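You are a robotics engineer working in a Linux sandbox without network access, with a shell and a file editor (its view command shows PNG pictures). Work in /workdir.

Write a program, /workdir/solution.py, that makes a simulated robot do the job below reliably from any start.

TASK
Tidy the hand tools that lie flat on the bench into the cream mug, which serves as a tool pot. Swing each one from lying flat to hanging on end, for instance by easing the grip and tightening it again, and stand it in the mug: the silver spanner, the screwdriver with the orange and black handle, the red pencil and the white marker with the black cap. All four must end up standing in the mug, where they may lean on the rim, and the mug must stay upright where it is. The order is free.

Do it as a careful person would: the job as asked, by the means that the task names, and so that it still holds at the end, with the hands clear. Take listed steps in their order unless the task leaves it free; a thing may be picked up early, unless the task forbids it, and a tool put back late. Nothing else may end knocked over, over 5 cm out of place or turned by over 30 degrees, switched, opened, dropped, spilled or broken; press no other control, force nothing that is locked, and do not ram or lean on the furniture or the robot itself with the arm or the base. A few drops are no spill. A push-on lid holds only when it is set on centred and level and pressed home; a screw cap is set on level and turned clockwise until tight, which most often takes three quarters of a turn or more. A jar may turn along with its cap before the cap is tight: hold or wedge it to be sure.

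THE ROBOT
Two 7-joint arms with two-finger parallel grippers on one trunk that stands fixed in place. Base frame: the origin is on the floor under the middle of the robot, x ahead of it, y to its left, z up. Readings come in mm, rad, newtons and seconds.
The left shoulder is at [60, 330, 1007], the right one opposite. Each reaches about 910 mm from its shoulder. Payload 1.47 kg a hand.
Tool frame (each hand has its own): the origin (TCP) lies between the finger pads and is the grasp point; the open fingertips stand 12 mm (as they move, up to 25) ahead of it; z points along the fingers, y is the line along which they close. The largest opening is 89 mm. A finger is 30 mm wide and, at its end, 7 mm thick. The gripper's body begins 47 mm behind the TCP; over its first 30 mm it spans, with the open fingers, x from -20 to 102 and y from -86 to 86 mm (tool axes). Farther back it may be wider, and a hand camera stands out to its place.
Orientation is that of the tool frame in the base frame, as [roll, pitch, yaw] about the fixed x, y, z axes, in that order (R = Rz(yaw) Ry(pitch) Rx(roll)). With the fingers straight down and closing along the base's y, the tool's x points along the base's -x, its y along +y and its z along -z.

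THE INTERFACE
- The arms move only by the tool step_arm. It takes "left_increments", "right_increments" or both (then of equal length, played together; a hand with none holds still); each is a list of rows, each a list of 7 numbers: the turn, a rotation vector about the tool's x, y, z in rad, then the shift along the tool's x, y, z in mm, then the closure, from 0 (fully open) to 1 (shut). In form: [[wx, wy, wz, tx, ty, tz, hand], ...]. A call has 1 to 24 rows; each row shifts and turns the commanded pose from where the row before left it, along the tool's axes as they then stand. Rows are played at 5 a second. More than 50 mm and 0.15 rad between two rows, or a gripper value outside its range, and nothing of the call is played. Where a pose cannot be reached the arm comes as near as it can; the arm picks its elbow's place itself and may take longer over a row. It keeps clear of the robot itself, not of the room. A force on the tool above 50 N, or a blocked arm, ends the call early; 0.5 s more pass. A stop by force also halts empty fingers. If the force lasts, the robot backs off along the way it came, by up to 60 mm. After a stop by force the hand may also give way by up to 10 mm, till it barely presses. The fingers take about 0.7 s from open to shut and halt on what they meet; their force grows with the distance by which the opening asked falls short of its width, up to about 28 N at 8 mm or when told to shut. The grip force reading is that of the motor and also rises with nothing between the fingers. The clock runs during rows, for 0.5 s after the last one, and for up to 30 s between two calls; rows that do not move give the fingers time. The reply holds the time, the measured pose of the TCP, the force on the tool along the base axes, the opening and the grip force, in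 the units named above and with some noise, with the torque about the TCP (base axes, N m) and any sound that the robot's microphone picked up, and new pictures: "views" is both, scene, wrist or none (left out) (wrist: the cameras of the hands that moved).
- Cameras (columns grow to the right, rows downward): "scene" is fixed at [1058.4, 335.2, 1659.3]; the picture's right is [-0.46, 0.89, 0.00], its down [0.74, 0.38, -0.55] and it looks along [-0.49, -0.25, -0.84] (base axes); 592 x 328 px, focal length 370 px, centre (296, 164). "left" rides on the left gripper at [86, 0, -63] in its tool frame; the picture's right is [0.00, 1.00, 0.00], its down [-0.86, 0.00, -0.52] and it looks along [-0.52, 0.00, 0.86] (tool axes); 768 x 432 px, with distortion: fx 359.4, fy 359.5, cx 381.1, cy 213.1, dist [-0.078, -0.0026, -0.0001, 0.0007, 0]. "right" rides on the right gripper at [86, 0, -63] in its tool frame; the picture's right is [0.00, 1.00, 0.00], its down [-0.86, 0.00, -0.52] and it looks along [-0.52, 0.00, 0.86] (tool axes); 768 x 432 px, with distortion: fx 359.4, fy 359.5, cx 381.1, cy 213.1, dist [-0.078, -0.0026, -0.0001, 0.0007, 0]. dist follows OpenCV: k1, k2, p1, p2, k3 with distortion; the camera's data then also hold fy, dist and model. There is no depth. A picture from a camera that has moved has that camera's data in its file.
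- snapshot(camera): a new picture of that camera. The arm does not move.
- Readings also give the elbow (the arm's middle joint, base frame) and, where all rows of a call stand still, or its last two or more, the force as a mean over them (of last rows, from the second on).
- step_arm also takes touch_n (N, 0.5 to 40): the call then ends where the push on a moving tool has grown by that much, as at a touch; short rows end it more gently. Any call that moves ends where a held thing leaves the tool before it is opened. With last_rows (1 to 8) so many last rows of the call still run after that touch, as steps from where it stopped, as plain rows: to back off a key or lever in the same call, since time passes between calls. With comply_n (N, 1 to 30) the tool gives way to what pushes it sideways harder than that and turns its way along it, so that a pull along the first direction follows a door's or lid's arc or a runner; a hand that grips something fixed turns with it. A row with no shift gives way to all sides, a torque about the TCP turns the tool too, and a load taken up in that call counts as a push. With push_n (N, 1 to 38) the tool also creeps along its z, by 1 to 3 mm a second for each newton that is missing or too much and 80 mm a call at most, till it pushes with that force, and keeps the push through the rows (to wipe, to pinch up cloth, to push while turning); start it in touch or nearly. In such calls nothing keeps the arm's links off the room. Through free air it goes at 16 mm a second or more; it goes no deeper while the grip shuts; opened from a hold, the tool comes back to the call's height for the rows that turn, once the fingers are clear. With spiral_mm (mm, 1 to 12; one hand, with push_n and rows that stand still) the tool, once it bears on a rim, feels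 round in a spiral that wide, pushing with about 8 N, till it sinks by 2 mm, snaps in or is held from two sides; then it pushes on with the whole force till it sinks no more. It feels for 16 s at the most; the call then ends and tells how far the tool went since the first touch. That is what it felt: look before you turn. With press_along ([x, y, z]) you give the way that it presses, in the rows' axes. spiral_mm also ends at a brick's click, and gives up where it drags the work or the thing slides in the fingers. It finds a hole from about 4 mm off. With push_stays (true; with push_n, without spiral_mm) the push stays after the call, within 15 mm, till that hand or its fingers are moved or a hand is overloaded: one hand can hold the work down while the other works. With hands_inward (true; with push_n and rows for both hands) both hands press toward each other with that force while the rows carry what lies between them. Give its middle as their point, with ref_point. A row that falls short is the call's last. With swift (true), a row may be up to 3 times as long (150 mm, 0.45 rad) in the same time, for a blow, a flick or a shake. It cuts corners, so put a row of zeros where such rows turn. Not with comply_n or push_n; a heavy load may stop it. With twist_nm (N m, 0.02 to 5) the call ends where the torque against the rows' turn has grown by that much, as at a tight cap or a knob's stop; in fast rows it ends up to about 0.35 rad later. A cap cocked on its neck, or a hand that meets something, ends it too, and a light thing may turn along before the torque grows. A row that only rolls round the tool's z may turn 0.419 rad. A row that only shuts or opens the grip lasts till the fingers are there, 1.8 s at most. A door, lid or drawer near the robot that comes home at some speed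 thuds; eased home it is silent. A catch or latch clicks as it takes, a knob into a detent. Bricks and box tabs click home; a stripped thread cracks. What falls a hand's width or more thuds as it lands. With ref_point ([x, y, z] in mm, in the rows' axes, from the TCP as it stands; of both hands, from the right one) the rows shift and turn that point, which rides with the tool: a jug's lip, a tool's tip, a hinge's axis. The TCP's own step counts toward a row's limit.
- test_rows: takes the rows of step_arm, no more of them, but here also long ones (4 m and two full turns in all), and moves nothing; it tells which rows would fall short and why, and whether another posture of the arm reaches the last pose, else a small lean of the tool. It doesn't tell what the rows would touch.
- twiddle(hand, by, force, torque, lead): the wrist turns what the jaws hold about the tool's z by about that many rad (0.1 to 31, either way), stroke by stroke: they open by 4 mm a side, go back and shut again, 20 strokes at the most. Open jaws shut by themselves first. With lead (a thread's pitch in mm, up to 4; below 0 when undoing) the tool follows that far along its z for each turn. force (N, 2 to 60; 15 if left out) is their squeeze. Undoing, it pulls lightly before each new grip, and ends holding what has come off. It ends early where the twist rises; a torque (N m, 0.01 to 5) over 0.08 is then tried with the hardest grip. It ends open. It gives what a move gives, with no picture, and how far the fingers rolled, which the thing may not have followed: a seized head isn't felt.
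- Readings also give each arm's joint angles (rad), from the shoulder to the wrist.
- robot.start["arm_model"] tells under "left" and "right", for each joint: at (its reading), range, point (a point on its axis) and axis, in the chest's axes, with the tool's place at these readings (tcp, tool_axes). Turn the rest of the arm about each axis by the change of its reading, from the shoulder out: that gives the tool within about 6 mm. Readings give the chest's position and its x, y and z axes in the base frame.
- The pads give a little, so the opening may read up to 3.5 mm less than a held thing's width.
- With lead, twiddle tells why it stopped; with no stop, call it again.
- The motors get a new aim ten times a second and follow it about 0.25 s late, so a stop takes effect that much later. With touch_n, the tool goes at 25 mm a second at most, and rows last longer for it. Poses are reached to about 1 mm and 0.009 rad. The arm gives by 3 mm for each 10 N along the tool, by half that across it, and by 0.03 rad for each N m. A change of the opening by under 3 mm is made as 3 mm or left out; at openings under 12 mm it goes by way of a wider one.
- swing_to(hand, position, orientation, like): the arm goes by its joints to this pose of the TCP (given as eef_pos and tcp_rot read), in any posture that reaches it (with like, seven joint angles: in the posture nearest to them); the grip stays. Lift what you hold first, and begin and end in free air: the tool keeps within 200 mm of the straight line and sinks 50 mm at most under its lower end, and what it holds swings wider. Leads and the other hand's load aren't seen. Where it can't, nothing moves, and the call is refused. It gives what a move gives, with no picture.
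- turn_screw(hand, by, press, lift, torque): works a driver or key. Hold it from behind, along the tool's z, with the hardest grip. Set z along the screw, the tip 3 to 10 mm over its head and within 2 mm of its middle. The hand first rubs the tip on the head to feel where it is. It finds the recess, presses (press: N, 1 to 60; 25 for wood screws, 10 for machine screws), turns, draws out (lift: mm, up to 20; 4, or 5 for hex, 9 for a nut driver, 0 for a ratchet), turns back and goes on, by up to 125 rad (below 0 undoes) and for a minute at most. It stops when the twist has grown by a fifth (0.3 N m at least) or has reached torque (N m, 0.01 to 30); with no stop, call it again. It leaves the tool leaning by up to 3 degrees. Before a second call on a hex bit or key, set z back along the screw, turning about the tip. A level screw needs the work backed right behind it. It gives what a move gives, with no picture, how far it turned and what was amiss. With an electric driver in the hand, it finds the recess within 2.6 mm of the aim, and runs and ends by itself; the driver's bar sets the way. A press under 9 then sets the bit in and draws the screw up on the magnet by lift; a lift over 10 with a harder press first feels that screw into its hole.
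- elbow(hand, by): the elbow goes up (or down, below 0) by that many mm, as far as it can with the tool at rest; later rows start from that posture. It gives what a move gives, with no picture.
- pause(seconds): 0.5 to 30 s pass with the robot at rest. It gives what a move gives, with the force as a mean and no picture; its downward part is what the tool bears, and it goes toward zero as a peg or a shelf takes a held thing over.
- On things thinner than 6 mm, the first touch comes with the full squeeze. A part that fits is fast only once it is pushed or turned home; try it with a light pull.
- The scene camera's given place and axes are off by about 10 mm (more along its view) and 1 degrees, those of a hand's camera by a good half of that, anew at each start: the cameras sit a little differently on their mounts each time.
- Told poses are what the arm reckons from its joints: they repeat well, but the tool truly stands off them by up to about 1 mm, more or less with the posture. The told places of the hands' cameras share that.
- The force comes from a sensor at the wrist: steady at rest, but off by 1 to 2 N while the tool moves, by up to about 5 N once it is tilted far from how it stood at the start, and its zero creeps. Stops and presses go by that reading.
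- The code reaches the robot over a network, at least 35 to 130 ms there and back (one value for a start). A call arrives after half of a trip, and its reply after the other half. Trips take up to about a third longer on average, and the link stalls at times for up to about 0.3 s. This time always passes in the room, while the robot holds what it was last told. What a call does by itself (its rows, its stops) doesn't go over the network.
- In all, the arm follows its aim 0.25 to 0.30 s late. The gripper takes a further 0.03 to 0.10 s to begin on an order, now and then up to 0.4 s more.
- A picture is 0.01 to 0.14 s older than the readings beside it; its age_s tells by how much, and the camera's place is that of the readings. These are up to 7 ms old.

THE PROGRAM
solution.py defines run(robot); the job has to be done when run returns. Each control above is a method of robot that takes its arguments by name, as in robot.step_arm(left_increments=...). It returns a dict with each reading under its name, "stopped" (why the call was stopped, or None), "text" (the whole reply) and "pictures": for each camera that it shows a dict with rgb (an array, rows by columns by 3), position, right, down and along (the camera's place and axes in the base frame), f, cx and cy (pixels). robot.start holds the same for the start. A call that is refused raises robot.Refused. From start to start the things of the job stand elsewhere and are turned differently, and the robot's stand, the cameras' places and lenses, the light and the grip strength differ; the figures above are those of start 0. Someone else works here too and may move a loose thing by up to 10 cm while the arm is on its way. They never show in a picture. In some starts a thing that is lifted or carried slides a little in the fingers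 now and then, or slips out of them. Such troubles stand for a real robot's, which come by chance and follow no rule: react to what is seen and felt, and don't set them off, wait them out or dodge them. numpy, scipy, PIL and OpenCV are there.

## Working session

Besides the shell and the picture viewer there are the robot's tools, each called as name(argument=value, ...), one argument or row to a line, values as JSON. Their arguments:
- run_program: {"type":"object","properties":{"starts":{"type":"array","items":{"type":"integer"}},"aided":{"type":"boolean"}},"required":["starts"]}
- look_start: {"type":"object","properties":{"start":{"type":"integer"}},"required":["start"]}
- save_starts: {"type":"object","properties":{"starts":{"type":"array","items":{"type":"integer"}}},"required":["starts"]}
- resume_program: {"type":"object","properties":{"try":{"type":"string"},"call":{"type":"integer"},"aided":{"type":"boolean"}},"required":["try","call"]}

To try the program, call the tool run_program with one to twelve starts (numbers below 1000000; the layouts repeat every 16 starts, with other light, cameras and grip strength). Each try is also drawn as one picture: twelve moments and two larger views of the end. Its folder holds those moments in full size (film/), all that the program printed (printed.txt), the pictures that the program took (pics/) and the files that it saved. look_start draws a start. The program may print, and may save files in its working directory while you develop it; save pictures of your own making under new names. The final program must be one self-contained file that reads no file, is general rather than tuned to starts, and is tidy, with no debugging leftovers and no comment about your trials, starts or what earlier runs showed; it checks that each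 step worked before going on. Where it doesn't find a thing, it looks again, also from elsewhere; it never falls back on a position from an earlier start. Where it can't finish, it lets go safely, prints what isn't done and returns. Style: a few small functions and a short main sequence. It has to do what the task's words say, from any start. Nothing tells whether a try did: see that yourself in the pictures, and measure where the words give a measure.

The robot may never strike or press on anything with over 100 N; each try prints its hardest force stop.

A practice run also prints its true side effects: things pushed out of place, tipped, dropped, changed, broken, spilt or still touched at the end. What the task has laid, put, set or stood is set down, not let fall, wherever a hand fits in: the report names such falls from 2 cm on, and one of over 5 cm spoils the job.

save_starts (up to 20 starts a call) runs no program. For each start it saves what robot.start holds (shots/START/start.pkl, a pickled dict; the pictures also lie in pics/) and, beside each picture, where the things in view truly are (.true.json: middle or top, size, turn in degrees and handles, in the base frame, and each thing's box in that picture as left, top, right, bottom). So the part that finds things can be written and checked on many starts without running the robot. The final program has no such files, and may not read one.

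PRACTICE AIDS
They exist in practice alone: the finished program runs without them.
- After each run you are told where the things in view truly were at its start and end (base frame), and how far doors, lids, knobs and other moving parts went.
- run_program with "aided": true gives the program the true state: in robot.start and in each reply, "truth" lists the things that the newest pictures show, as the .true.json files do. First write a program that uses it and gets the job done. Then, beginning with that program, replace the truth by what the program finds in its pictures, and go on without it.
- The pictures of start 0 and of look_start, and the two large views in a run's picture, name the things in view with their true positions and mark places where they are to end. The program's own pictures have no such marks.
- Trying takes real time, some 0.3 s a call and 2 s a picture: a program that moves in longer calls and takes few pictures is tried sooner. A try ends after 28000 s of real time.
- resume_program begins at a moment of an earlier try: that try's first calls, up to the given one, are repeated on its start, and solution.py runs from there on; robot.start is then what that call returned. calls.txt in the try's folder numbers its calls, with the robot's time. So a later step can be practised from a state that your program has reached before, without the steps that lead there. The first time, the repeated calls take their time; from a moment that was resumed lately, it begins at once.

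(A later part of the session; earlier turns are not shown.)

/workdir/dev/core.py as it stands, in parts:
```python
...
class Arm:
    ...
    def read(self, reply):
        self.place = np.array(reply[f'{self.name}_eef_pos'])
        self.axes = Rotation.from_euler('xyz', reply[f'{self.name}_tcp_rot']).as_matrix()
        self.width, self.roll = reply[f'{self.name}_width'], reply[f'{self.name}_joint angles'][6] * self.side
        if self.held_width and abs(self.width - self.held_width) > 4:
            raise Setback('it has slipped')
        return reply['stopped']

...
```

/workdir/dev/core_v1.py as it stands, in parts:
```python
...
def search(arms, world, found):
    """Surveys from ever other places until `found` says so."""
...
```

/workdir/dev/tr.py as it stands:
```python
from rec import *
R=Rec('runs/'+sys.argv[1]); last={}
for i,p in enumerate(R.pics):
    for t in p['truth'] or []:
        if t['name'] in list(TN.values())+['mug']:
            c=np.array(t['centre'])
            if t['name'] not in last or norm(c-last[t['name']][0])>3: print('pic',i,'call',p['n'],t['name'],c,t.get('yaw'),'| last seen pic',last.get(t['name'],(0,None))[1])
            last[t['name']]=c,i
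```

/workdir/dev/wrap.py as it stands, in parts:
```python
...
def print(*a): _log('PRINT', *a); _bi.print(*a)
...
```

run_program(
  starts=[57,49,60,61,62,63,64,65,66,67,68,73],
  aided=true,
)

```text
start 57: the program ran to its end; ended at 315 s after 165 calls; force stops 0; side effects: none; picture: runs/019_start57/film.png
truly, at the start (base frame, mm): spanner middle [614.0, 204.0, 754.0], turned 83.0 degrees; mug middle [705.0, 111.0, 797.0], turned 99.0 degrees; cross screwdriver middle [562.0, -194.0, 765.0], turned 92.0 degrees; pencil middle [765.0, 353.0, 754.0], turned -132.0 degrees; whiteboard marker middle [677.0, -276.0, 759.0], turned -90.0 degrees; black marker cap middle [620.0, -276.0, 759.0], turned -90.0 degrees
truly, at the end (base frame, mm): spanner middle [727.0, 90.0, 831.0], turned -24.0 degrees; mug middle [705.0, 110.0, 797.0], turned 99.0 degrees; cross screwdriver middle [697.0, 77.0, 858.0], turned -106.0 degrees; pencil middle [677.0, 89.0, 843.0], turned -139.0 degrees; whiteboard marker middle [723.0, 75.0, 833.0], turned 46.0 degrees
truly, parts that move: home key slides from 0 (shut) to 2 (open) mm: -0 at the start, -0 to -0 on the way, -0 at the end; tilt down key slides from 0 (shut) to 2 (open) mm: -0 at the start, -0 to -0 on the way, -0 at the end; shutter key slides from 0 (shut) to 2 (open) mm: -0 at the start, -0 to -0 on the way, -0 at the end; elbow down key slides from 0 (shut) to 2 (open) mm: -0 at the start, -0 to -0 on the way, -0 at the end; tilt up key slides from 0 (shut) to 2 (open) mm: -0 at the start, -0 to -0 on the way, -0 at the end; lift down key slides from 0 (shut) to 2 (open) mm: -0 at the start, -0 to -0 on the way, -0 at the end; elbow up key slides from 0 (shut) to 2 (open)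 mm: -0 at the start, -0 to -0 on the way, -0 at the end; parts scale tare button slides from 0 (shut) to 2 (open) mm: -0 at the start, -0 to -0 on the way, -0 at the end
All four tools stand in the mug.

start 49: the program ran to its end; ended at 478 s after 240 calls; force stops 0; side effects: none; picture: runs/019_start49/film.png
truly, at the start (base frame, mm): spanner middle [656.0, 217.0, 754.0], turned 166.0 degrees; mug middle [672.0, 90.0, 797.0], turned 116.0 degrees; cross screwdriver middle [590.0, -200.0, 765.0], turned -90.0 degrees; pencil middle [731.0, 406.0, 754.0], turned -136.0 degrees; whiteboard marker middle [677.0, -226.0, 759.0], turned -90.0 degrees; black marker cap middle [620.0, -225.0, 759.0], turned -90.0 degrees
truly, at the end (base frame, mm): spanner middle [668.0, 104.0, 844.0], turned -79.0 degrees; mug middle [672.0, 90.0, 797.0], turned 116.0 degrees; cross screwdriver middle [674.0, 57.0, 858.0], turned -103.0 degrees; pencil middle [657.0, 55.0, 837.0], turned 98.0 degrees; whiteboard marker middle [698.0, 83.0, 834.0], turned 38.0 degrees
truly, parts that move: home key slides from 0 (shut) to 2 (open) mm: -0 at the start, -0 to -0 on the way, -0 at the end; tilt down key slides from 0 (shut) to 2 (open) mm: -0 at the start, -0 to -0 on the way, -0 at the end; shutter key slides from 0 (shut) to 2 (open) mm: -0 at the start, -0 to -0 on the way, -0 at the end; elbow down key slides from 0 (shut) to 2 (open) mm: -0 at the start, -0 to -0 on the way, -0 at the end; tilt up key slides from 0 (shut) to 2 (open) mm: -0 at the start, -0 to -0 on the way, -0 at the end; elbow up key slides from 0 (shut) to 2 (open) mm: -0 at the start, -0 to -0 on the way, -0 at the end; lift down key slides from 0 (shut) to 2 (open) mm: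 -0 at the start, -0 to -0 on the way, -0 at the end; tight bore of the green idler wheel slides from 0 (shut) to 5 (open) mm: 0 at the start, 0 to 0 on the way, 0 at the end
pencil: it has slipped
spanner: it is held too low to reach the bottom of the mug
All four tools stand in the mug.

start 60: the program ran to its end; ended at 394 s after 224 calls; force stops 0; side effects: none; picture: runs/019_start60/film.png
truly, at the start (base frame, mm): spanner middle [487.0, 394.0, 754.0], turned 102.0 degrees; mug middle [618.0, 51.0, 797.0], turned 14.0 degrees; cross screwdriver middle [540.0, -150.0, 765.0], turned -90.0 degrees; pencil middle [664.0, 419.0, 754.0], turned 108.0 degrees; whiteboard marker middle [627.0, -176.0, 759.0], turned -90.0 degrees; black marker cap middle [570.0, -175.0, 759.0], turned -90.0 degrees
truly, at the end (base frame, mm): spanner middle [590.0, 78.0, 843.0], turned -78.0 degrees; mug middle [618.0, 51.0, 797.0], turned 14.0 degrees; cross screwdriver middle [593.0, 33.0, 858.0], turned -103.0 degrees; pencil middle [575.0, 31.0, 837.0], turned 93.0 degrees; whiteboard marker middle [619.0, 57.0, 834.0], turned 36.0 degrees
truly, parts that move: home key slides from 0 (shut) to 2 (open) mm: -0 at the start, -0 to -0 on the way, -0 at the end; shutter key slides from 0 (shut) to 2 (open) mm: -0 at the start, -0 to -0 on the way, -0 at the end; tilt down key slides from 0 (shut) to 2 (open) mm: -0 at the start, -0 to -0 on the way, -0 at the end; tilt up key slides from 0 (shut) to 2 (open) mm: -0 at the start, -0 to -0 on the way, -0 at the end; elbow down key slides from 0 (shut) to 2 (open) mm: -0 at the start, -0 to -0 on the way, -0 at the end; camera head turns from 0 (shut) to 40 (open) degrees: 0 at the start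, 0 to 0 on the way, 0 at the end; parts scale tare button slides from 0 (shut) to 2 (open) mm: -0 at the start, -0 to -0 on the way, -0 at the end; tight bore of the green idler wheel slides from 0 (shut) to 5 (open) mm: 0 at the start, 0 to 0 on the way, 0 at the end
spanner: it has slipped
spanner: it has slipped
All four tools stand in the mug.

start 61: the program ran to its end; ended at 371 s after 188 calls; force stops 0; side effects: none; picture: runs/019_start61/film.png
truly, at the start (base frame, mm): spanner middle [565.0, 400.0, 754.0], turned -92.0 degrees; mug middle [617.0, 122.0, 797.0], turned -59.0 degrees; cross screwdriver middle [540.0, -200.0, 765.0], turned -90.0 degrees; pencil middle [674.0, 296.0, 754.0], turned 58.0 degrees; whiteboard marker middle [627.0, -226.0, 759.0], turned -90.0 degrees; black marker cap middle [570.0, -226.0, 759.0], turned -90.0 degrees
truly, at the end (base frame, mm): spanner middle [602.0, 170.0, 844.0], turned -84.0 degrees; mug middle [617.0, 122.0, 797.0], turned -59.0 degrees; cross screwdriver middle [599.0, 124.0, 858.0], turned -98.0 degrees; pencil middle [581.0, 125.0, 838.0], turned -95.0 degrees; whiteboard marker middle [627.0, 143.0, 834.0], turned 50.0 degrees; black marker cap middle [626.0, 144.0, 777.0], turned 50.0 degrees
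truly, parts that move: home key slides from 0 (shut) to 2 (open) mm: -0 at the start, -0 to -0 on the way, -0 at the end; shutter key slides from 0 (shut) to 2 (open) mm: -0 at the start, -0 to -0 on the way, -0 at the end; tilt down key slides from 0 (shut) to 2 (open) mm: -0 at the start, -0 to -0 on the way, -0 at the end; tilt up key slides from 0 (shut) to 2 (open) mm: -0 at the start, -0 to -0 on the way, -0 at the end; elbow down key slides from 0 (shut) to 2 (open) mm: -0 at the start, -0 to -0 on the way, -0 at the end; elbow up key slides from 0 (shut) to 2 (open) mm: -0 at the start, -0 to -0 on the way, -0 at the end; lens focus ring turns from 0 (shut) to 120 (open) degrees: 0 at the start, 0 to 0 on the way, 0 at the end; camera head turns from 0 (shut) to 40 (open) degrees: 0 at the start, 0 to 0 on the way, 0 at the end
pencil: the fingers do not hold it
All four tools stand in the mug.

start 62: the program ran to its end; ended at 327 s after 166 calls; force stops 0; side effects: none; picture: runs/019_start62/film.png
truly, at the start (base frame, mm): spanner middle [556.0, 321.0, 754.0], turned -76.0 degrees; mug middle [662.0, 52.0, 797.0], turned -80.0 degrees; cross screwdriver middle [590.0, -150.0, 765.0], turned -90.0 degrees; pencil middle [690.0, 430.0, 754.0], turned -131.0 degrees; whiteboard marker middle [677.0, -176.0, 759.0], turned -90.0 degrees; black marker cap middle [620.0, -176.0, 759.0], turned -90.0 degrees
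truly, at the end (base frame, mm): spanner middle [651.0, 101.0, 843.0], turned -82.0 degrees; mug middle [662.0, 52.0, 797.0], turned -80.0 degrees; cross screwdriver middle [653.0, 58.0, 858.0], turned -100.0 degrees; pencil middle [634.0, 54.0, 836.0], turned 89.0 degrees; whiteboard marker middle [679.0, 76.0, 834.0], turned 42.0 degrees
truly, parts that move: home key slides from 0 (shut) to 2 (open) mm: -0 at the start, -0 to -0 on the way, -0 at the end; shutter key slides from 0 (shut) to 2 (open) mm: -0 at the start, -0 to -0 on the way, -0 at the end; tilt down key slides from 0 (shut) to 2 (open) mm: -0 at the start, -0 to -0 on the way, -0 at the end; tilt up key slides from 0 (shut) to 2 (open) mm: -0 at the start, -0 to -0 on the way, -0 at the end; elbow down key slides from 0 (shut) to 2 (open) mm: -0 at the start, -0 to -0 on the way, -0 at the end; parts scale tare button slides from 0 (shut) to 2 (open) mm: -0 at the start, -0 to -0 on the way, -0 at the end; tight bore of the green idler wheel slides from 0 (shut) to 5 (open) mm: 0 at the start, 0 to 0 on the way, 0 at the end; lens focus ring turns from 0 (shut) to 120 (open) degrees: 0 at the start, 0 to 0 on the way, 0 at the end
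All four tools stand in the mug.

start 63: the program ran to its end; ended at 364 s after 194 calls; force stops 0; side effects: none; picture: runs/019_start63/film.png
truly, at the start (base frame, mm): spanner middle [603.0, 211.0, 754.0], turned 163.0 degrees; mug middle [647.0, -52.0, 797.0], turned -126.0 degrees; cross screwdriver middle [598.0, -194.0, 765.0], turned -6.0 degrees; pencil middle [773.0, 146.0, 754.0], turned 5.0 degrees; whiteboard marker middle [677.0, -276.0, 759.0], turned -90.0 degrees
truly, at the end (base frame, mm): spanner middle [651.0, -5.0, 843.0], turned -72.0 degrees; mug middle [647.0, -52.0, 797.0], turned -126.0 degrees; cross screwdriver middle [647.0, -54.0, 858.0], turned -91.0 degrees; pencil middle [627.0, -44.0, 842.0], turned 58.0 degrees; whiteboard marker middle [675.0, -29.0, 834.0], turned 35.0 degrees
truly, parts that move: home key slides from 0 (shut) to 2 (open) mm: -0 at the start, -0 to -0 on the way, -0 at the end; tilt down key slides from 0 (shut) to 2 (open) mm: -0 at the start, -0 to -0 on the way, -0 at the end; shutter key slides from 0 (shut) to 2 (open) mm: -0 at the start, -0 to -0 on the way, -0 at the end; elbow down key slides from 0 (shut) to 2 (open) mm: -0 at the start, -0 to -0 on the way, -0 at the end; tilt up key slides from 0 (shut) to 2 (open) mm: -0 at the start, -0 to -0 on the way, -0 at the end; lift down key slides from 0 (shut) to 2 (open) mm: -0 at the start, -0 to -0 on the way, -0 at the end; elbow up key slides from 0 (shut) to 2 (open) mm: -0 at the start, -0 to -0 on the way, -0 at the end; parts scale tare button slides from 0 (shut) to 2 (open) mm: -0 at the start, -0 to -0 on the way, -0 at the end
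screwdriver: the fingers do not hold it
All four tools stand in the mug.

start 64: the program ran to its end; ended at 793 s after 431 calls; force stops 0; side effects: none; picture: runs/019_start64/film.png
truly, at the start (base frame, mm): spanner middle [638.0, 392.0, 754.0], turned -88.0 degrees; mug middle [688.0, 95.0, 797.0], turned 77.0 degrees; cross screwdriver middle [612.0, -47.0, 765.0], turned -16.0 degrees; pencil middle [747.0, 392.0, 754.0], turned -89.0 degrees; whiteboard marker middle [677.0, -176.0, 759.0], turned -90.0 degrees; black marker cap middle [620.0, -176.0, 759.0], turned -90.0 degrees
truly, at the end (base frame, mm): spanner middle [677.0, 109.0, 844.0], turned -86.0 degrees; mug middle [688.0, 95.0, 797.0], turned 77.0 degrees; cross screwdriver middle [660.0, 19.0, 851.0], turned 91.0 degrees; pencil middle [693.0, 57.0, 832.0], turned -62.0 degrees; whiteboard marker middle [702.0, 82.0, 834.0], turned 52.0 degrees
truly, parts that move: home key slides from 0 (shut) to 2 (open) mm: -0 at the start, -0 to -0 on the way, -0 at the end; shutter key slides from 0 (shut) to 2 (open) mm: -0 at the start, -0 to -0 on the way, -0 at the end; tilt down key slides from 0 (shut) to 2 (open) mm: -0 at the start, -0 to -0 on the way, -0 at the end; tilt up key slides from 0 (shut) to 2 (open) mm: -0 at the start, -0 to -0 on the way, -0 at the end; elbow down key slides from 0 (shut) to 2 (open) mm: -0 at the start, -0 to -0 on the way, -0 at the end; parts scale tare button slides from 0 (shut) to 2 (open) mm: -0 at the start, -0 to -0 on the way, -0 at the end; tight bore of the green idler wheel slides from 0 (shut) to 5 (open) mm: 0 at the start, 0 to 0 on the way, 0 at the end; lens focus ring turns from 0 (shut) to 120 (open) degrees: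 0 at the start, 0 to 0 on the way, 0 at the end
screwdriver: it has slipped
screwdriver: it has slipped
spanner: it has slipped
spanner: it has slipped
All four tools stand in the mug.

start 65: the program ran to its end; ended at 357 s after 194 calls; force stops 0; side effects: none; picture: runs/019_start65/film.png
truly, at the start (base frame, mm): spanner middle [656.0, 217.0, 754.0], turned 166.0 degrees; mug middle [672.0, 90.0, 797.0], turned 116.0 degrees; cross screwdriver middle [590.0, -200.0, 765.0], turned -90.0 degrees; pencil middle [731.0, 406.0, 754.0], turned -136.0 degrees; whiteboard marker middle [677.0, -226.0, 759.0], turned -90.0 degrees; black marker cap middle [620.0, -226.0, 759.0], turned -90.0 degrees
truly, at the end (base frame, mm): spanner middle [670.0, 105.0, 842.0], turned -72.0 degrees; mug middle [672.0, 90.0, 797.0], turned 116.0 degrees; cross screwdriver middle [670.0, 62.0, 858.0], turned -101.0 degrees; pencil middle [652.0, 62.0, 840.0], turned -93.0 degrees; whiteboard marker middle [699.0, 81.0, 834.0], turned 50.0 degrees
truly, parts that move: home key slides from 0 (shut) to 2 (open) mm: -0 at the start, -0 to -0 on the way, -0 at the end; tilt down key slides from 0 (shut) to 2 (open) mm: -0 at the start, -0 to -0 on the way, -0 at the end; shutter key slides from 0 (shut) to 2 (open) mm: -0 at the start, -0 to -0 on the way, -0 at the end; elbow down key slides from 0 (shut) to 2 (open) mm: -0 at the start, -0 to -0 on the way, -0 at the end; tilt up key slides from 0 (shut) to 2 (open) mm: -0 at the start, -0 to -0 on the way, -0 at the end; elbow up key slides from 0 (shut) to 2 (open) mm: -0 at the start, -0 to -0 on the way, -0 at the end; lift down key slides from 0 (shut) to 2 (open) mm: -0 at the start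, -0 to -0 on the way, -0 at the end; tight bore of the green idler wheel slides from 0 (shut) to 5 (open) mm: 0 at the start, 0 to 0 on the way, 0 at the end
spanner: it has slipped
All four tools stand in the mug.

start 66: the program ran to its end; ended at 432 s after 228 calls; force stops 0; side effects: none; picture: runs/019_start66/film.png
truly, at the start (base frame, mm): spanner middle [560.0, 150.0, 754.0], turned -98.0 degrees; mug middle [684.0, 54.0, 797.0], turned 159.0 degrees; cross screwdriver middle [587.0, -146.0, 765.0], turned 165.0 degrees; pencil middle [658.0, 294.0, 754.0], turned -118.0 degrees; whiteboard marker middle [677.0, -226.0, 759.0], turned -90.0 degrees; black marker cap middle [620.0, -226.0, 759.0], turned -90.0 degrees
truly, at the end (base frame, mm): spanner middle [689.0, 78.0, 843.0], turned -79.0 degrees; mug middle [684.0, 54.0, 797.0], turned 159.0 degrees; cross screwdriver middle [693.0, 37.0, 858.0], turned 78.0 degrees; pencil middle [675.0, 32.0, 839.0], turned -89.0 degrees; whiteboard marker middle [720.0, 53.0, 834.0], turned 35.0 degrees
truly, parts that move: home key slides from 0 (shut) to 2 (open) mm: -0 at the start, -0 to -0 on the way, -0 at the end; tilt down key slides from 0 (shut) to 2 (open) mm: -0 at the start, -0 to -0 on the way, -0 at the end; shutter key slides from 0 (shut) to 2 (open) mm: -0 at the start, -0 to -0 on the way, -0 at the end; elbow down key slides from 0 (shut) to 2 (open) mm: -0 at the start, -0 to -0 on the way, -0 at the end; tilt up key slides from 0 (shut) to 2 (open) mm: -0 at the start, -0 to -0 on the way, -0 at the end; elbow up key slides from 0 (shut) to 2 (open) mm: -0 at the start, -0 to -0 on the way, -0 at the end; lift down key slides from 0 (shut) to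 2 (open) mm: -0 at the start, -0 to -0 on the way, -0 at the end; parts scale tare button slides from 0 (shut) to 2 (open) mm: -0 at the start, -0 to -0 on the way, -0 at the end
screwdriver: it has slipped
screwdriver: it has slipped
All four tools stand in the mug.

start 67: the program ran to its end; ended at 307 s after 162 calls; force stops 0; side effects: none; picture: runs/019_start67/film.png
truly, at the start (base frame, mm): spanner middle [408.0, 231.0, 754.0], turned 41.0 degrees; mug middle [511.0, 23.0, 797.0], turned -51.0 degrees; cross screwdriver middle [404.0, -171.0, 765.0], turned -84.0 degrees; pencil middle [566.0, 359.0, 754.0], turned -96.0 degrees; whiteboard marker middle [527.0, -276.0, 759.0], turned -90.0 degrees; black marker cap middle [470.0, -276.0, 759.0], turned -90.0 degrees; parts tray middle [675.0, -135.0, 760.0], turned -90.0 degrees
truly, at the end (base frame, mm): spanner middle [492.0, 68.0, 843.0], turned -76.0 degrees; mug middle [511.0, 23.0, 797.0], turned -51.0 degrees; cross screwdriver middle [491.0, 23.0, 858.0], turned -95.0 degrees; pencil middle [472.0, 24.0, 838.0], turned -97.0 degrees; whiteboard marker middle [517.0, 45.0, 834.0], turned 45.0 degrees; parts scale tare button middle [639.0, -415.0, 769.0], slid to -0.0 (shut 0.0, open 2.0); black marker cap middle [517.0, 46.0, 777.0], turned 45.0 degrees
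truly, parts that move: parts scale tare button slides from 0 (shut) to 2 (open) mm: -0 at the start, -0 to -0 on the way, -0 at the end; home key slides from 0 (shut) to 2 (open) mm: -0 at the start, -0 to -0 on the way, -0 at the end; shutter key slides from 0 (shut) to 2 (open) mm: -0 at the start, -0 to -0 on the way, -0 at the end; tilt down key slides from 0 (shut) to 2 (open) mm: -0 at the start, -0 to -0 on the way, -0 at the end; tilt up key slides from 0 (shut) to 2 (open) mm: -0 at the start, -0 to -0 on the way, -0 at the end; elbow down key slides from 0 (shut) to 2 (open) mm: -0 at the start, -0 to -0 on the way, -0 at the end; elbow up key slides from 0 (shut) to 2 (open) mm: -0 at the start, -0 to -0 on the way, -0 at the end; lift down key slides from 0 (shut) to 2 (open) mm: -0 at the start, -0 to -0 on the way, -0 at the end
All four tools stand in the mug.

start 68: the program ran to its end; ended at 300 s after 161 calls; force stops 0; side effects: none; picture: runs/019_start68/film.png
truly, at the start (base frame, mm): spanner middle [624.0, 231.0, 754.0], turned 167.0 degrees; mug middle [697.0, 7.0, 797.0], turned -92.0 degrees; cross screwdriver middle [541.0, -219.0, 765.0], turned -90.0 degrees; pencil middle [685.0, 395.0, 754.0], turned -67.0 degrees; whiteboard marker middle [677.0, -226.0, 759.0], turned -90.0 degrees
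truly, at the end (base frame, mm): spanner middle [688.0, 56.0, 844.0], turned -79.0 degrees; mug middle [697.0, 7.0, 797.0], turned -92.0 degrees; cross screwdriver middle [689.0, 12.0, 858.0], turned -109.0 degrees; pencil middle [671.0, 10.0, 839.0], turned -90.0 degrees; whiteboard marker middle [715.0, 32.0, 834.0], turned 38.0 degrees
truly, parts that move: home key slides from 0 (shut) to 2 (open) mm: -0 at the start, -0 to -0 on the way, -0 at the end; tilt down key slides from 0 (shut) to 2 (open) mm: -0 at the start, -0 to -0 on the way, -0 at the end; shutter key slides from 0 (shut) to 2 (open) mm: -0 at the start, -0 to -0 on the way, -0 at the end; elbow down key slides from 0 (shut) to 2 (open) mm: -0 at the start, -0 to -0 on the way, -0 at the end; tilt up key slides from 0 (shut) to 2 (open) mm: -0 at the start, -0 to -0 on the way, -0 at the end; elbow up key slides from 0 (shut) to 2 (open) mm: -0 at the start, -0 to -0 on the way, -0 at the end; lift down key slides from 0 (shut) to 2 (open) mm: -0 at the start, -0 to -0 on the way, -0 at the end; parts scale tare button slides from 0 (shut) to 2 (open) mm: -0 at the start, -0 to -0 on the way, -0 at the end
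All four tools stand in the mug.

start 73: the program ran to its end; ended at 295 s after 159 calls; force stops 0; side effects: none; picture: runs/019_start73/film.png
truly, at the start (base frame, mm): spanner middle [614.0, 204.0, 754.0], turned 83.0 degrees; mug middle [705.0, 111.0, 797.0], turned 99.0 degrees; cross screwdriver middle [562.0, -194.0, 765.0], turned 92.0 degrees; pencil middle [765.0, 353.0, 754.0], turned -132.0 degrees; whiteboard marker middle [677.0, -276.0, 759.0], turned -90.0 degrees
truly, at the end (base frame, mm): spanner middle [697.0, 124.0, 843.0], turned -72.0 degrees; mug middle [705.0, 111.0, 797.0], turned 99.0 degrees; cross screwdriver middle [701.0, 76.0, 858.0], turned -105.0 degrees; pencil middle [684.0, 76.0, 838.0], turned -86.0 degrees; whiteboard marker middle [727.0, 99.0, 834.0], turned 41.0 degrees
truly, parts that move: home key slides from 0 (shut) to 2 (open) mm: -0 at the start, -0 to -0 on the way, -0 at the end; tilt down key slides from 0 (shut) to 2 (open) mm: -0 at the start, -0 to -0 on the way, -0 at the end; shutter key slides from 0 (shut) to 2 (open) mm: -0 at the start, -0 to -0 on the way, -0 at the end; elbow down key slides from 0 (shut) to 2 (open) mm: -0 at the start, -0 to -0 on the way, -0 at the end; tilt up key slides from 0 (shut) to 2 (open) mm: -0 at the start, -0 to -0 on the way, -0 at the end; lift down key slides from 0 (shut) to 2 (open) mm: -0 at the start, -0 to -0 on the way, -0 at the end; elbow up key slides from 0 (shut) to 2 (open) mm: -0 at the start, -0 to -0 on the way, -0 at the end; lens focus ring turns from 0 (shut) to 120 (open) degrees: 0 at the start, 0 to 0 on the way, 0 at the end
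All four tools stand in the mug.
```

```bash
cd /workdir; grep -v '      ' runs/019_start64/log.txt | cut -c1-200 | grep -v plan_carry | sed -n 20,200p | grep -v find_handle; python3 dev/tr.py runs/019_start64 2>&1 | tail -40
```

```text
 45   98.8 find_held marker [9, 12] 0.39 reach 122 pivot -2 depth 21 mid [704.  90. 943.] ax [  1.   6. 100.] err [1.  4.  1.6] (1.4s)
 45   98.8 find_mug [12] 0.41 [684.5  79.1 750. ] err [0.5 1.2] (0.3s)
 47  106.7 lower True foot [-1.1  0.6 -0.1] (7.3s)
 61  126.8 find_mug [13, 14, 15] 0.53 [683.5  78.3 750. ] err [-0.6  0.4] (0.5s)
 61  126.8 find_standing marker [13, 14, 15] 0.58 mid [698.  84. 837.] ax [  5.   2. 100.] err [-2.6  0.5  3.1] (0.5s)
 61  126.8 plan_grasp right (129, False, -0.2, False) [639.6 -51.8 775. ] yaw -12 (0.1s)
 65  134.2 find_lying screwdriver [16] 0.69 mid [612. -46. 766.] ax [ 96. -26.   0.] err [-0.4  0.8  0.5] (0.3s)
 65  134.2 plan_grasp right (129, False, -0.2, False) [638.8 -53.6 775. ] yaw -15 (0.1s)
 78  159.1 PRINT screwdriver: it has slipped
 94  183.3 find_lying screwdriver [17, 18, 19, 20] 0.15 mid [635. 468. 766.] ax [   5. -100.    0.] err [-35.7 728.3   7.5] (1.3s)
105  201.3 find_lying screwdriver [21, 22, 23, 24] 0.38 mid [ 672. -260.  766.] ax [50. 87.  0.] err [ 1.  -0.   7.5] (1.7s)
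105  201.3 plan_grasp right (129, False, -0.2, False) [ 686.1 -235.7  775. ] yaw 59 (0.1s)
109  208.4 find_lying screwdriver [25] 0.79 mid [ 670. -261.  766.] ax [52. 85.  0.] err [-1.5 -0.7  7.5] (0.3s)
109  208.4 plan_grasp right (129, False, -0.2, False) [ 684.2 -236.7  775. ] yaw 58 (0.1s)
118  228.7 find_mug [26] 0.50 [684.2  79.3 750. ] err [0.1 1.4] (0.2s)
120  230.6 find_held screwdriver [26, 27] 0.43 reach 221 pivot -10 depth 14 mid [655. -86. 875.] ax [  0.   3. 100.] err [ 1.3 -3.2 -2.7] (1.5s)
122  232.8 find_held screwdriver [26, 28] 0.53 reach 220 pivot -11 depth 12 mid [654. -55. 970.] ax [ -1.  -1. 100.] err [ 0.8 -3.3 -0.4] (1.8s)
122  232.8 plan_slot [-10. -12.   0.] swerve 0.0 (0.8s)
129  247.6 PRINT screwdriver: it has slipped
145  275.0 find_lying screwdriver [29, 30, 31, 32] 0.16 mid [635. 468. 766.] ax [   5. -100.    0.] err [-24.5 449.4 -85.5] (1.4s)
156  293.1 find_lying screwdriver [33, 34, 35, 36] 0.15 mid [771. -12. 766.] ax [   5. -100.    0.] err [110.7 -30.7 -85.5] (3.1s)
166  312.9 find_mug [37, 38, 39] 0.48 [685.4  80.  750. ] err [1.3 2. ] (0.3s)
166  312.9 find_standing marker [37, 38, 39] 0.50 mid [702.  82. 837.] ax [ -1.   7. 100.] err [ 1.5 -1.6  3. ] (0.5s)
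166  312.9 find_standing screwdriver [37, 38, 39] 0.16 mid [666.  96. 847.] ax [-41.  25.  88.] err [ 5.9 77.  -3.8] (0.9s)
177  330.8 find_lying screwdriver [40, 41, 42, 43] 0.13 mid [629. 394. 766.] ax [   3. -100.    0.] err [-31.2 374.7 -85.5] (1.4s)
188  348.7 find_lying screwdriver [44, 45, 46, 47] 0.16 mid [773.  42. 766.] ax [   2. -100.    0.] err [113.4  23.3 -85.5] (1.4s)
195  364.8 SHORT right [ 694.   29. 1054.] [99. 34.] by [ -6. -11.  -4.] 3.0
198  369.1 find_mug [48, 49, 50] 0.55 [684.5  79.  750. ] err [0.5 1. ] (0.3s)
198  369.1 find_standing marker [48, 49, 50] 0.58 mid [698.  85. 837.] ax [  2.   1. 100.] err [-3.3  0.6  3.2] (0.6s)
198  369.1 find_standing screwdriver [48, 49, 50] 0.12 mid [683.  67. 853.] ax [-11. -33.  94.] err [22.6 47.8  2.3] (0.8s)
209  387.5 find_lying screwdriver [51, 52, 53, 54] 0.23 mid [768. 862. 766.] ax [  -0. -100.    0.] err [108.1 843.3 -85.5] (1.7s)
220  405.7 find_lying screwdriver [55, 56, 57, 58] 0.10 mid [772. -13. 766.] ax [   2. -100.    0.] err [111.9 -31.7 -85.5] (1.3s)
230  426.8 find_mug [59, 60, 61] 0.49 [685.4  80.4 750. ] err [1.4 2.4] (0.3s)
230  426.8 find_standing marker [59, 60, 61] 0.52 mid [703.  82. 837.] ax [ -0.   9. 100.] err [ 1.9 -1.7  2.9] (0.5s)
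230  426.8 find_standing screwdriver [59, 60, 61] 0.14 mid [676.  57. 860.] ax [ -3.  -2. 100.] err [16.  38.4  8.7] (0.8s)
230  426.8 plan_grasp left (147, True, 0.0, False) [748.  336.6 775. ] yaw -88 (0.0s)
234  434.7 find_lying pencil [62] 0.89 mid [746. 398. 754.] ax [ -2. 100.   0.] err [-0.9  5.9  0. ] (0.3s)
234  434.7 plan_grasp left (147, True, 0.0, False) [747.5 338.4 775. ] yaw -88 (0.0s)
243  452.5 find_mug [63] 0.55 [686.3  77.9 750. ] err [ 2.2 -0. ] (0.1s)
245  454.2 find_held pencil [63, 64] 0.63 reach 141 pivot 0 depth 21 mid [654. 245. 958.] ax [  -1.    1. -100.] err [-0.6  1.5  1.2] (0.5s)
245  454.2 plan_slot [-22.   6.   0.] swerve 0.0 (1.1s)
247  457.8 find_held pencil [63, 65] 0.51 reach 167 pivot -1 depth 18 mid [666.  84. 931.] ax [   1.   -2. -100.] err [  0.8   2.7 -23.6] (0.5s)
247  457.8 plan_slot [-22.   6.   0.] swerve 0.0 (1.1s)
249  460.4 find_held pencil [63, 66] 0.51 reach 165 pivot -2 depth 17 mid [663.  84. 951.] ax [   0.   -1. -100.] err [ -0.9   2.8 -23.4] (0.5s)
249  460.4 find_mug [66] 0.50 [685.2  78.7 750. ] err [1.2 0.8] (0.1s)
251  470.9 lower True foot [ -0.3  -1.  -24.8] (10.9s)
265  490.2 find_mug [67, 68, 69] 0.48 [685.5  80.  750. ] err [1.4 2.1] (0.3s)
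265  490.2 find_standing marker [67, 68, 69] 0.53 mid [703.  82. 837.] ax [ -1.   7. 100.] err [ 1.9 -1.8  3. ] (0.5s)
265  490.2 find_standing screwdriver [67, 68, 69] 0.17 mid [663.  93. 853.] ax [-25.  26.  93.] err [ 2.6 73.7  1.8] (0.8s)
265  490.2 find_standing pencil [67, 68, 69] 0.62 mid [698.  62. 831.] ax [-24.  48. -85.] err [ 3.1 -0.5  2. ] (0.6s)
265  490.2 plan_grasp left (126, False, 0.0, False) [634.  435.2 775. ] yaw 92 (0.1s)
269  499.9 find_lying spanner [70] 0.66 mid [639. 390. 754.] ax [ -4. 100.   0.] err [ 0.5 -1.8  0. ] (0.3s)
269  499.9 plan_grasp left (126, False, 0.0, False) [636.9 428.2 775. ] yaw 92 (0.1s)
283  525.1 PRINT spanner: it has slipped
299  552.3 find_lying spanner [71, 72, 73, 74] 0.47 mid [654. 337. 754.] ax [-11.  99.   0.] err [-0.6  5.9  0. ] (1.2s)
299  552.3 plan_grasp left (126, False, 0.0, False) [650.1 374.7 775. ] yaw 96 (0.1s)
303  561.6 find_lying spanner [75] 0.65 mid [656. 329. 754.] ax [-11.  99.   0.] err [ 0.8 -1.7  0. ] (0.3s)
303  561.6 plan_grasp left (126, False, 0.0, False) [651.8 367.1 775. ] yaw 96 (0.1s)
317  588.8 PRINT spanner: it has slipped
333  615.6 find_lying spanner [76, 77, 78, 79] 0.45 mid [622. 351. 754.] ax [97. 25.  0.] err [-0.4  3.3  0. ] (1.2s)
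333  615.6 plan_grasp left (126, False, 0.0, False) [658.4 361.  775. ] yaw 14 (0.1s)
337  624.1 find_lying spanner [80] 0.68 mid [619. 348. 754.] ax [97. 24.  0.] err [-3.2 -0.3  0. ] (0.3s)
337  624.1 plan_grasp left (126, False, 0.0, False) [655.7 356.8 775. ] yaw 13 (0.0s)
346  645.7 find_mug [81] 0.53 [685.8  77.6 750. ] err [ 1.8 -0.4] (0.1s)
348  648.2 find_held spanner [81, 82] 0.30 reach 124 pivot 1 depth 19 mid [655. 246. 956.] ax [  0.  -1. 100.] err [ 0.2  4.2 -2.3] (0.4s)
348  648.2 plan_slot [-6. 18.  0.] swerve 0.0 (1.8s)
350  652.6 find_held spanner [81, 83] 0.31 reach 124 pivot -2 depth 21 mid [680.  93. 953.] ax [ -1.   3. 100.] err [ 0.9  0.3 -1. ] (0.4s)
350  652.6 find_mug [83] 0.49 [684.7  79.2 750. ] err [0.6 1.2] (0.1s)
352  661.2 lower True foot [ 0.8 -0.7 -2.2] (8.8s)
366  679.7 find_mug [84, 85, 86] 0.43 [685.   80.4 750. ] err [0.9 2.5] (0.3s)
366  679.7 find_standing marker [84, 85, 86] 0.47 mid [704.  81. 837.] ax [ -2.   8. 100.] err [ 2.  -1.3  3. ] (0.4s)
366  679.7 find_standing screwdriver [84, 85, 86] 0.18 mid [668. 101. 853.] ax [-30.  20.  93.] err [ 7.7 82.4  1.9] (0.7s)
366  679.7 find_standing pencil [84, 85, 86] 0.71 mid [694.  55. 835.] ax [-22.  40. -89.] err [ 0.6 -2.5  2.7] (0.5s)
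366  679.7 find_standing spanner [84, 85, 86] 0.32 mid [677. 112. 842.] ax [-3. 24. 97.] err [ 0.1  3.  -1.5] (0.5s)
377  698.5 find_lying screwdriver [87, 88, 89, 90] 0.12 mid [754.  62. 766.] ax [-74.  68.   0.] err [ 94.1  42.9 -85.5] (1.3s)
388  716.8 find_lying screwdriver [91, 92, 93, 94] 0.15 mid [771. -11. 766.] ax [   4. -100.    0.] err [111.5 -30.2 -85.5] (1.4s)
388  716.8 REFUSED swing_to right it found no way there; nothing moved
398  734.5 find_mug [95, 96, 97] 0.41 [683.9  79.3 750. ] err [-0.1  1.3] (0.3s)
398  734.5 find_standing marker [95, 96, 97] 0.44 mid [705.  81. 837.] ax [ -4.   9. 100.] err [ 2.6 -1.3  2.9] (0.5s)
398  734.5 find_standing screwdriver [95, 96, 97] 0.21 mid [672.  92. 860.] ax [ -6.  -2. 100.] err [12.5 73.   8.5] (0.7s)
398  734.5 find_standing pencil [95, 96, 97] 0.76 mid [695.  54. 836.] ax [-20.  38. -90.] err [ 1.6 -2.9  3.9] (0.5s)
398  734.5 find_standing spanner [95, 96, 97] 0.33 mid [678. 112. 842.] ax [-4. 24. 97.] err [ 1.   2.8 -1.6] (0.5s)
409  753.7 find_lying screwdriver [98, 99, 100, 101] 0.10 mid [839. 126. 766.] ax [-47.  88.   0.] err [178.6 107.2 -85.5] (1.2s)
420  771.8 find_lying screwdriver [102, 103, 104, 105] 0.14 mid [775.  44. 766.] ax [   0. -100.    0.] err [114.8  24.5 -85.5] (1.2s)
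427  788.3 SHORT right [ 692.   29. 1054.] [99. 34.] by [ -6. -10.  -3.] 2.0
430  793.3 find_mug [106, 107, 108] 0.44 [684.1  77.9 750. ] err [ 0.  -0.1] (0.3s)
430  793.3 find_standing marker [106, 107, 108] 0.55 mid [702.  82. 837.] ax [ -6.   1. 100.] err [0.3 0.4 3.1] (0.5s)
430  793.3 find_standing screwdriver [106, 107, 108] 0.19 mid [672.  78. 859.] ax [ -0. -12.  99.] err [12.  58.7  8. ] (0.7s)
430  793.3 find_standing pencil [106, 107, 108] 0.58 mid [696.  54. 837.] ax [-15.  39. -91.] err [ 3.3 -2.9  4.5] (0.6s)
430  793.3 find_standing spanner [106, 107, 108] 0.29 mid [680. 113. 842.] ax [-9. 24. 97.] err [ 3.   3.6 -1.9] (0.5s)
430  793.3 PRINT All four tools stand in the mug.
Traceback (most recent call last):
  File "/workdir/dev/tr.py", line 2, in <module>
    R=Rec('runs/'+sys.argv[1]); last={}
  File "/workdir/dev/rec.py", line 9, in __init__
    d=pickle.load(open(run+'/rec.pkl','rb')); s.pics,s.calls=d['pics'],d['calls']; s.name=run.split('/')[-1]
                  ~~~~^^^^^^^^^^^^^^^^^^^^^
FileNotFoundError: [Errno 2] No such file or directory: 'runs/runs/019_start64/rec.pkl'
```

View /workdir/runs/019_start64/film.png

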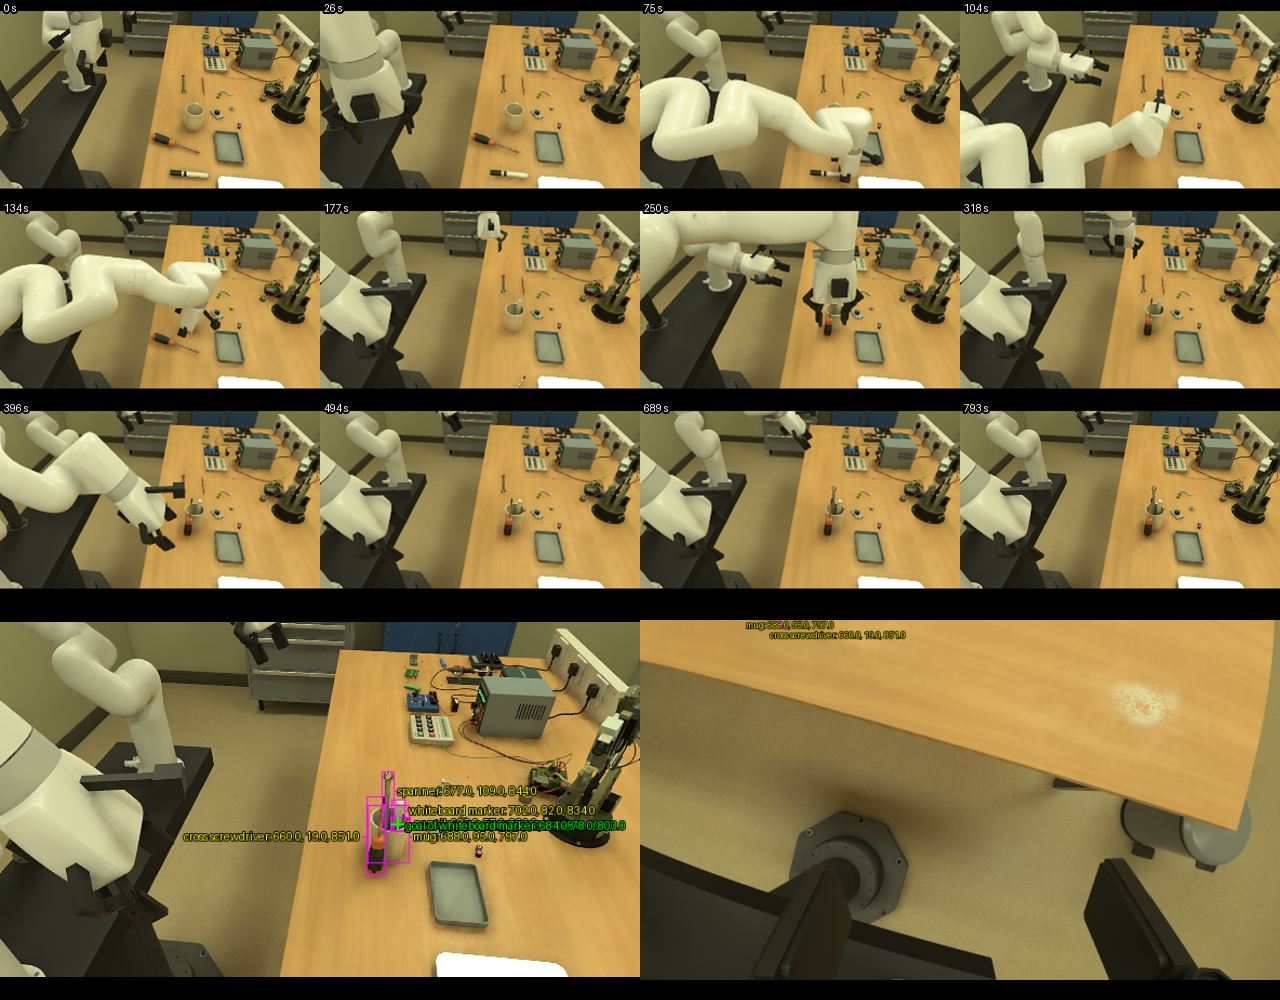

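```bash
cd /workdir; awk '$1>=109 && $1<=130' runs/019_start64/log.txt | grep '      ' | cut -c1-170; cat > dev/t19.py <<'E'
# phase of every slip
import glob,re,sys,collections
for f in sorted(sum((glob.glob('runs/%s*/log.txt'%p) for p in sys.argv[1].split(',')),[])):
    L=open(f).read().split('\n')
    for i,l in enumerate(L):
        if 'has slipped' in l:
            j=i
            while j>0 and 'plan_carry' not in L[j]: j-=1
            seg=[x for x in L[j+1:i]]
            w0=None; out=None; hand=None; elb=False; held=0
            for x in seg:
                m=re.search(r'(\w+) ([lr]) \[([^\]]*)\] w ([\d.]+)',x)
                if 'find_held' in x: held+=1
                if not m: continue
                if hand is None: hand=m[2]
                if m[2]!=hand: continue
                if m[1]=='elbow': elb=True
                if float(m[4])<2: out=(m[3],elb,held); break
            nxt=[x for x in L[i:] if 'find_lying' in x and l.split()[3][:-1] in x][:2]
            print(f.split('/')[1],l.split()[3],out,[re.search(r'\] (0\.\d+)',x)[1] for x in nxt])
E
python3 dev/t19.py 012,015,017,018,019
```

```text
110  210.6       step_ r [ 684 -236  820] w 19.5 q [ 0.2  0.8  0.   1.2 -0.2  1.2 -0.7] elb 1168 F [-0. -0. -0.]  
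111  213.7       step_ r [ 684 -237  784] w 19.5 q [ 0.2  0.9  0.   1.3 -0.2  1.1 -0.7] elb 1155 F [ 0. -0.  0.]  
112  215.4       step_ r [ 685 -237  778] w 19.5 q [ 0.2  0.9  0.   1.3 -0.2  1.1 -0.7] elb 1151 F [-0. -1.  1.] STOP stopped in row 6 (right hand): the force on the tool
113  216.7       step_ r [ 685 -237  778] w 6.1 q [ 0.2  0.9  0.   1.3 -0.2  1.1 -0.7] elb 1151 F [ 0. -1.  0.]  
114  220.2       step_ r [ 648 -215  820] w 6.1 q [ 0.1  0.6  0.2  1.6 -0.4  0.9 -1.3] elb 1218 F [-0. -0. -0.]  
115  221.1       elbow r [ 648 -215  820] w 6.1 q [ 0.1  0.6  0.2  1.6 -0.4  0.9 -1.3] elb 1218 F [-0. -1. -0.]  
116  224.6       step_ r [ 646 -224  939] w 6.1 q [-0.8  0.7  0.7  1.8  1.1  1.2 -2.3] elb 1206 F [ 1.  1. -4.]  
117  228.7       swing l [ 476   44 1024] w 88.8 q [ 0.7 -0.2  0.1  2.6 -2.1  0.8  2.5] elb 1304 F [ 1. -3. -1.]  
119  230.6       step_ r [653 -97 994] w 5.7 q [-0.6  0.6  0.8  1.8  1.2  0.9 -2.2] elb 1227 F [ 1.  1. -5.]  
121  232.8       step_ r [ 650  -68 1086] w 5.7 q [-0.6  0.5  0.9  1.8  1.3  1.  -2. ] elb 1253 F [ 1.  1. -4.]  
123  235.7       step_ r [ 671   40 1081] w 0.0 q [-0.3  0.6  0.9  1.6  1.3  0.7 -2. ] elb 1225 F [ 1.  1. -4.] STOP stopped in row 5 (right hand): the held thing left th
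124  236.8       step_ r [ 670   40 1040] w 0.0 q [-0.3  0.7  0.9  1.6  1.3  0.7 -2.1] elb 1211 F [ 1.  1. -4.]  
125  239.2       step_ r [ 646 -226 1041] w 0.0 q [-0.8  0.5  0.7  1.8  1.1  1.2 -2.1] elb 1244 F [ 1.  1. -4.]  
126  240.4       step_ r [ 646 -223  940] w 0.0 q [-0.8  0.7  0.7  1.8  1.1  1.2 -2.3] elb 1208 F [ 1.  1. -4.]  
127  242.7       step_ r [ 648 -215  907] w 0.0 q [-0.4  0.5  0.5  1.7  0.4  1.  -1.8] elb 1236 F [-0.  1. -2.]  
128  245.5       step_ r [ 648 -217  819] w 0.0 q [ 0.1  0.6  0.2  1.6 -0.4  0.9 -1.3] elb 1218 F [-0. -0.  1.]  
129  247.6       step_ r [ 648 -215  820] w 55.2 q [ 0.1  0.6  0.2  1.6 -0.4  0.9 -1.3] elb 1218 F [-0. -0.  0.]  
130  249.9       step_ r [ 646 -205 1069] w 55.2 q [ 0.2  0.5  0.2  1.1 -0.3  1.6 -1.4] elb 1242 F [ 0. -0. -0.]  
012_start12 spanner: None ['0.51', '0.64']
012_start14 spanner: ('628 351 820', False, 0) ['0.51', '0.63']
012_start14 spanner: ('628 352 820', False, 0) ['0.51', '0.60']
012_start14 spanner: ('628 352 820', False, 0) ['0.51', '0.68']
012_start17 spanner: ('692 207 888', False, 0) ['0.53', '0.72']
012_start17 spanner: ('650 354 820', False, 0) ['0.54', '0.72']
012_start18 spanner: ('668 329 820', False, 0) ['0.53', '0.62']
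012_start20 screwdriver: (' 591 -254  820', False, 0) ['0.23', '0.51']
012_start20 pencil: ('664 285 895', True, 0) ['0.85', '0.95']
012_start20 spanner: ('665 308 820', False, 0) ['0.56', '0.59']
012_start23 screwdriver: (' 664 -382  820', False, 0) ['0.17', '0.38']
015_start26 screwdriver: (' 609 -117  819', False, 0) ['0.51', '0.63']
015_start26 screwdriver: (' 607 -116  914', True, 0) ['0.39', '0.70']
015_start26 screwdriver: (' 609 -114  820', False, 0) ['0.48', '0.73']
015_start27 spanner: ('605 315 821', False, 0) ['0.49', '0.68']
015_start28 pencil: ('560 329 957', True, 0) ['0.72', '0.73']
015_start36 screwdriver: (' 618 -260  820', False, 0) ['0.22', '0.16']
015_start36 spanner: ('659 326 933', True, 0) ['0.48', '0.59']
015_start36 spanner: None ['0.50', '0.63']
017_start37 pencil: ('666 285 820', False, 0) ['0.69', '0.92']
017_start37 spanner: ('668 308 820', False, 0) ['0.55', '0.64']
017_start38 spanner: ('583 428 820', False, 0) ['0.51', '0.68']
017_start38 spanner: None ['0.50', '0.68']
017_start39 marker: (' 664 -288  820', False, 0) ['0.07', '0.70']
017_start40 screwdriver: (' 638 -273  820', False, 0) ['0.26', '0.61']
017_start40 pencil: ('710 306 889', False, 0) ['0.68', '0.91']
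017_start41 screwdriver: (' 670 -182  820', False, 0) ['0.32', '0.70']
017_start46 screwdriver: (' 623 -234  940', True, 0) ['0.41', '0.65']
017_start46 screwdriver: (' 622 -231  928', True, 0) ['0.33', '0.61']
017_start46 screwdriver: (' 623 -224  876', True, 0) ['0.32', '0.53']
017_start46 screwdriver: (' 624 -224  820', False, 0) ['0.31', '0.55']
017_start46 spanner: ('626 360 923', True, 0) ['0.51', '0.62']
017_start47 spanner: None ['0.56', '0.67']
017_start47 spanner: ('622 245 907', True, 0) ['0.57', '0.65']
018_start49 spanner: ('647 354 890', False, 0) ['0.57', '0.63']
018_start50 screwdriver: (' 612 -140  812', False, 0) ['0.41', '0.72']
019_start49 pencil: ('640 352 956', True, 0) ['0.87', '0.56']
019_start60 spanner: ('568 327 853', True, 0) ['0.43', '0.65']
019_start60 spanner: ('568 327 887', True, 0) ['0.45', '0.64']
019_start64 screwdriver: (' 648 -216  820', False, 0) ['0.15', '0.38']
019_start64 screwdriver: (' 671   40 1081', True, 2) ['0.16', '0.15']
019_start64 spanner: ('654 362 820', False, 0) ['0.47', '0.65']
019_start64 spanner: ('656 362 820', False, 0) ['0.45', '0.68']
019_start65 spanner: ('650 356 883', False, 0) ['0.48', '0.61']
019_start66 screwdriver: (' 666 -246  820', False, 0) ['0.38', '0.72']
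019_start66 screwdriver: (' 667 -248  820', False, 0) ['0.36', '0.68']
```

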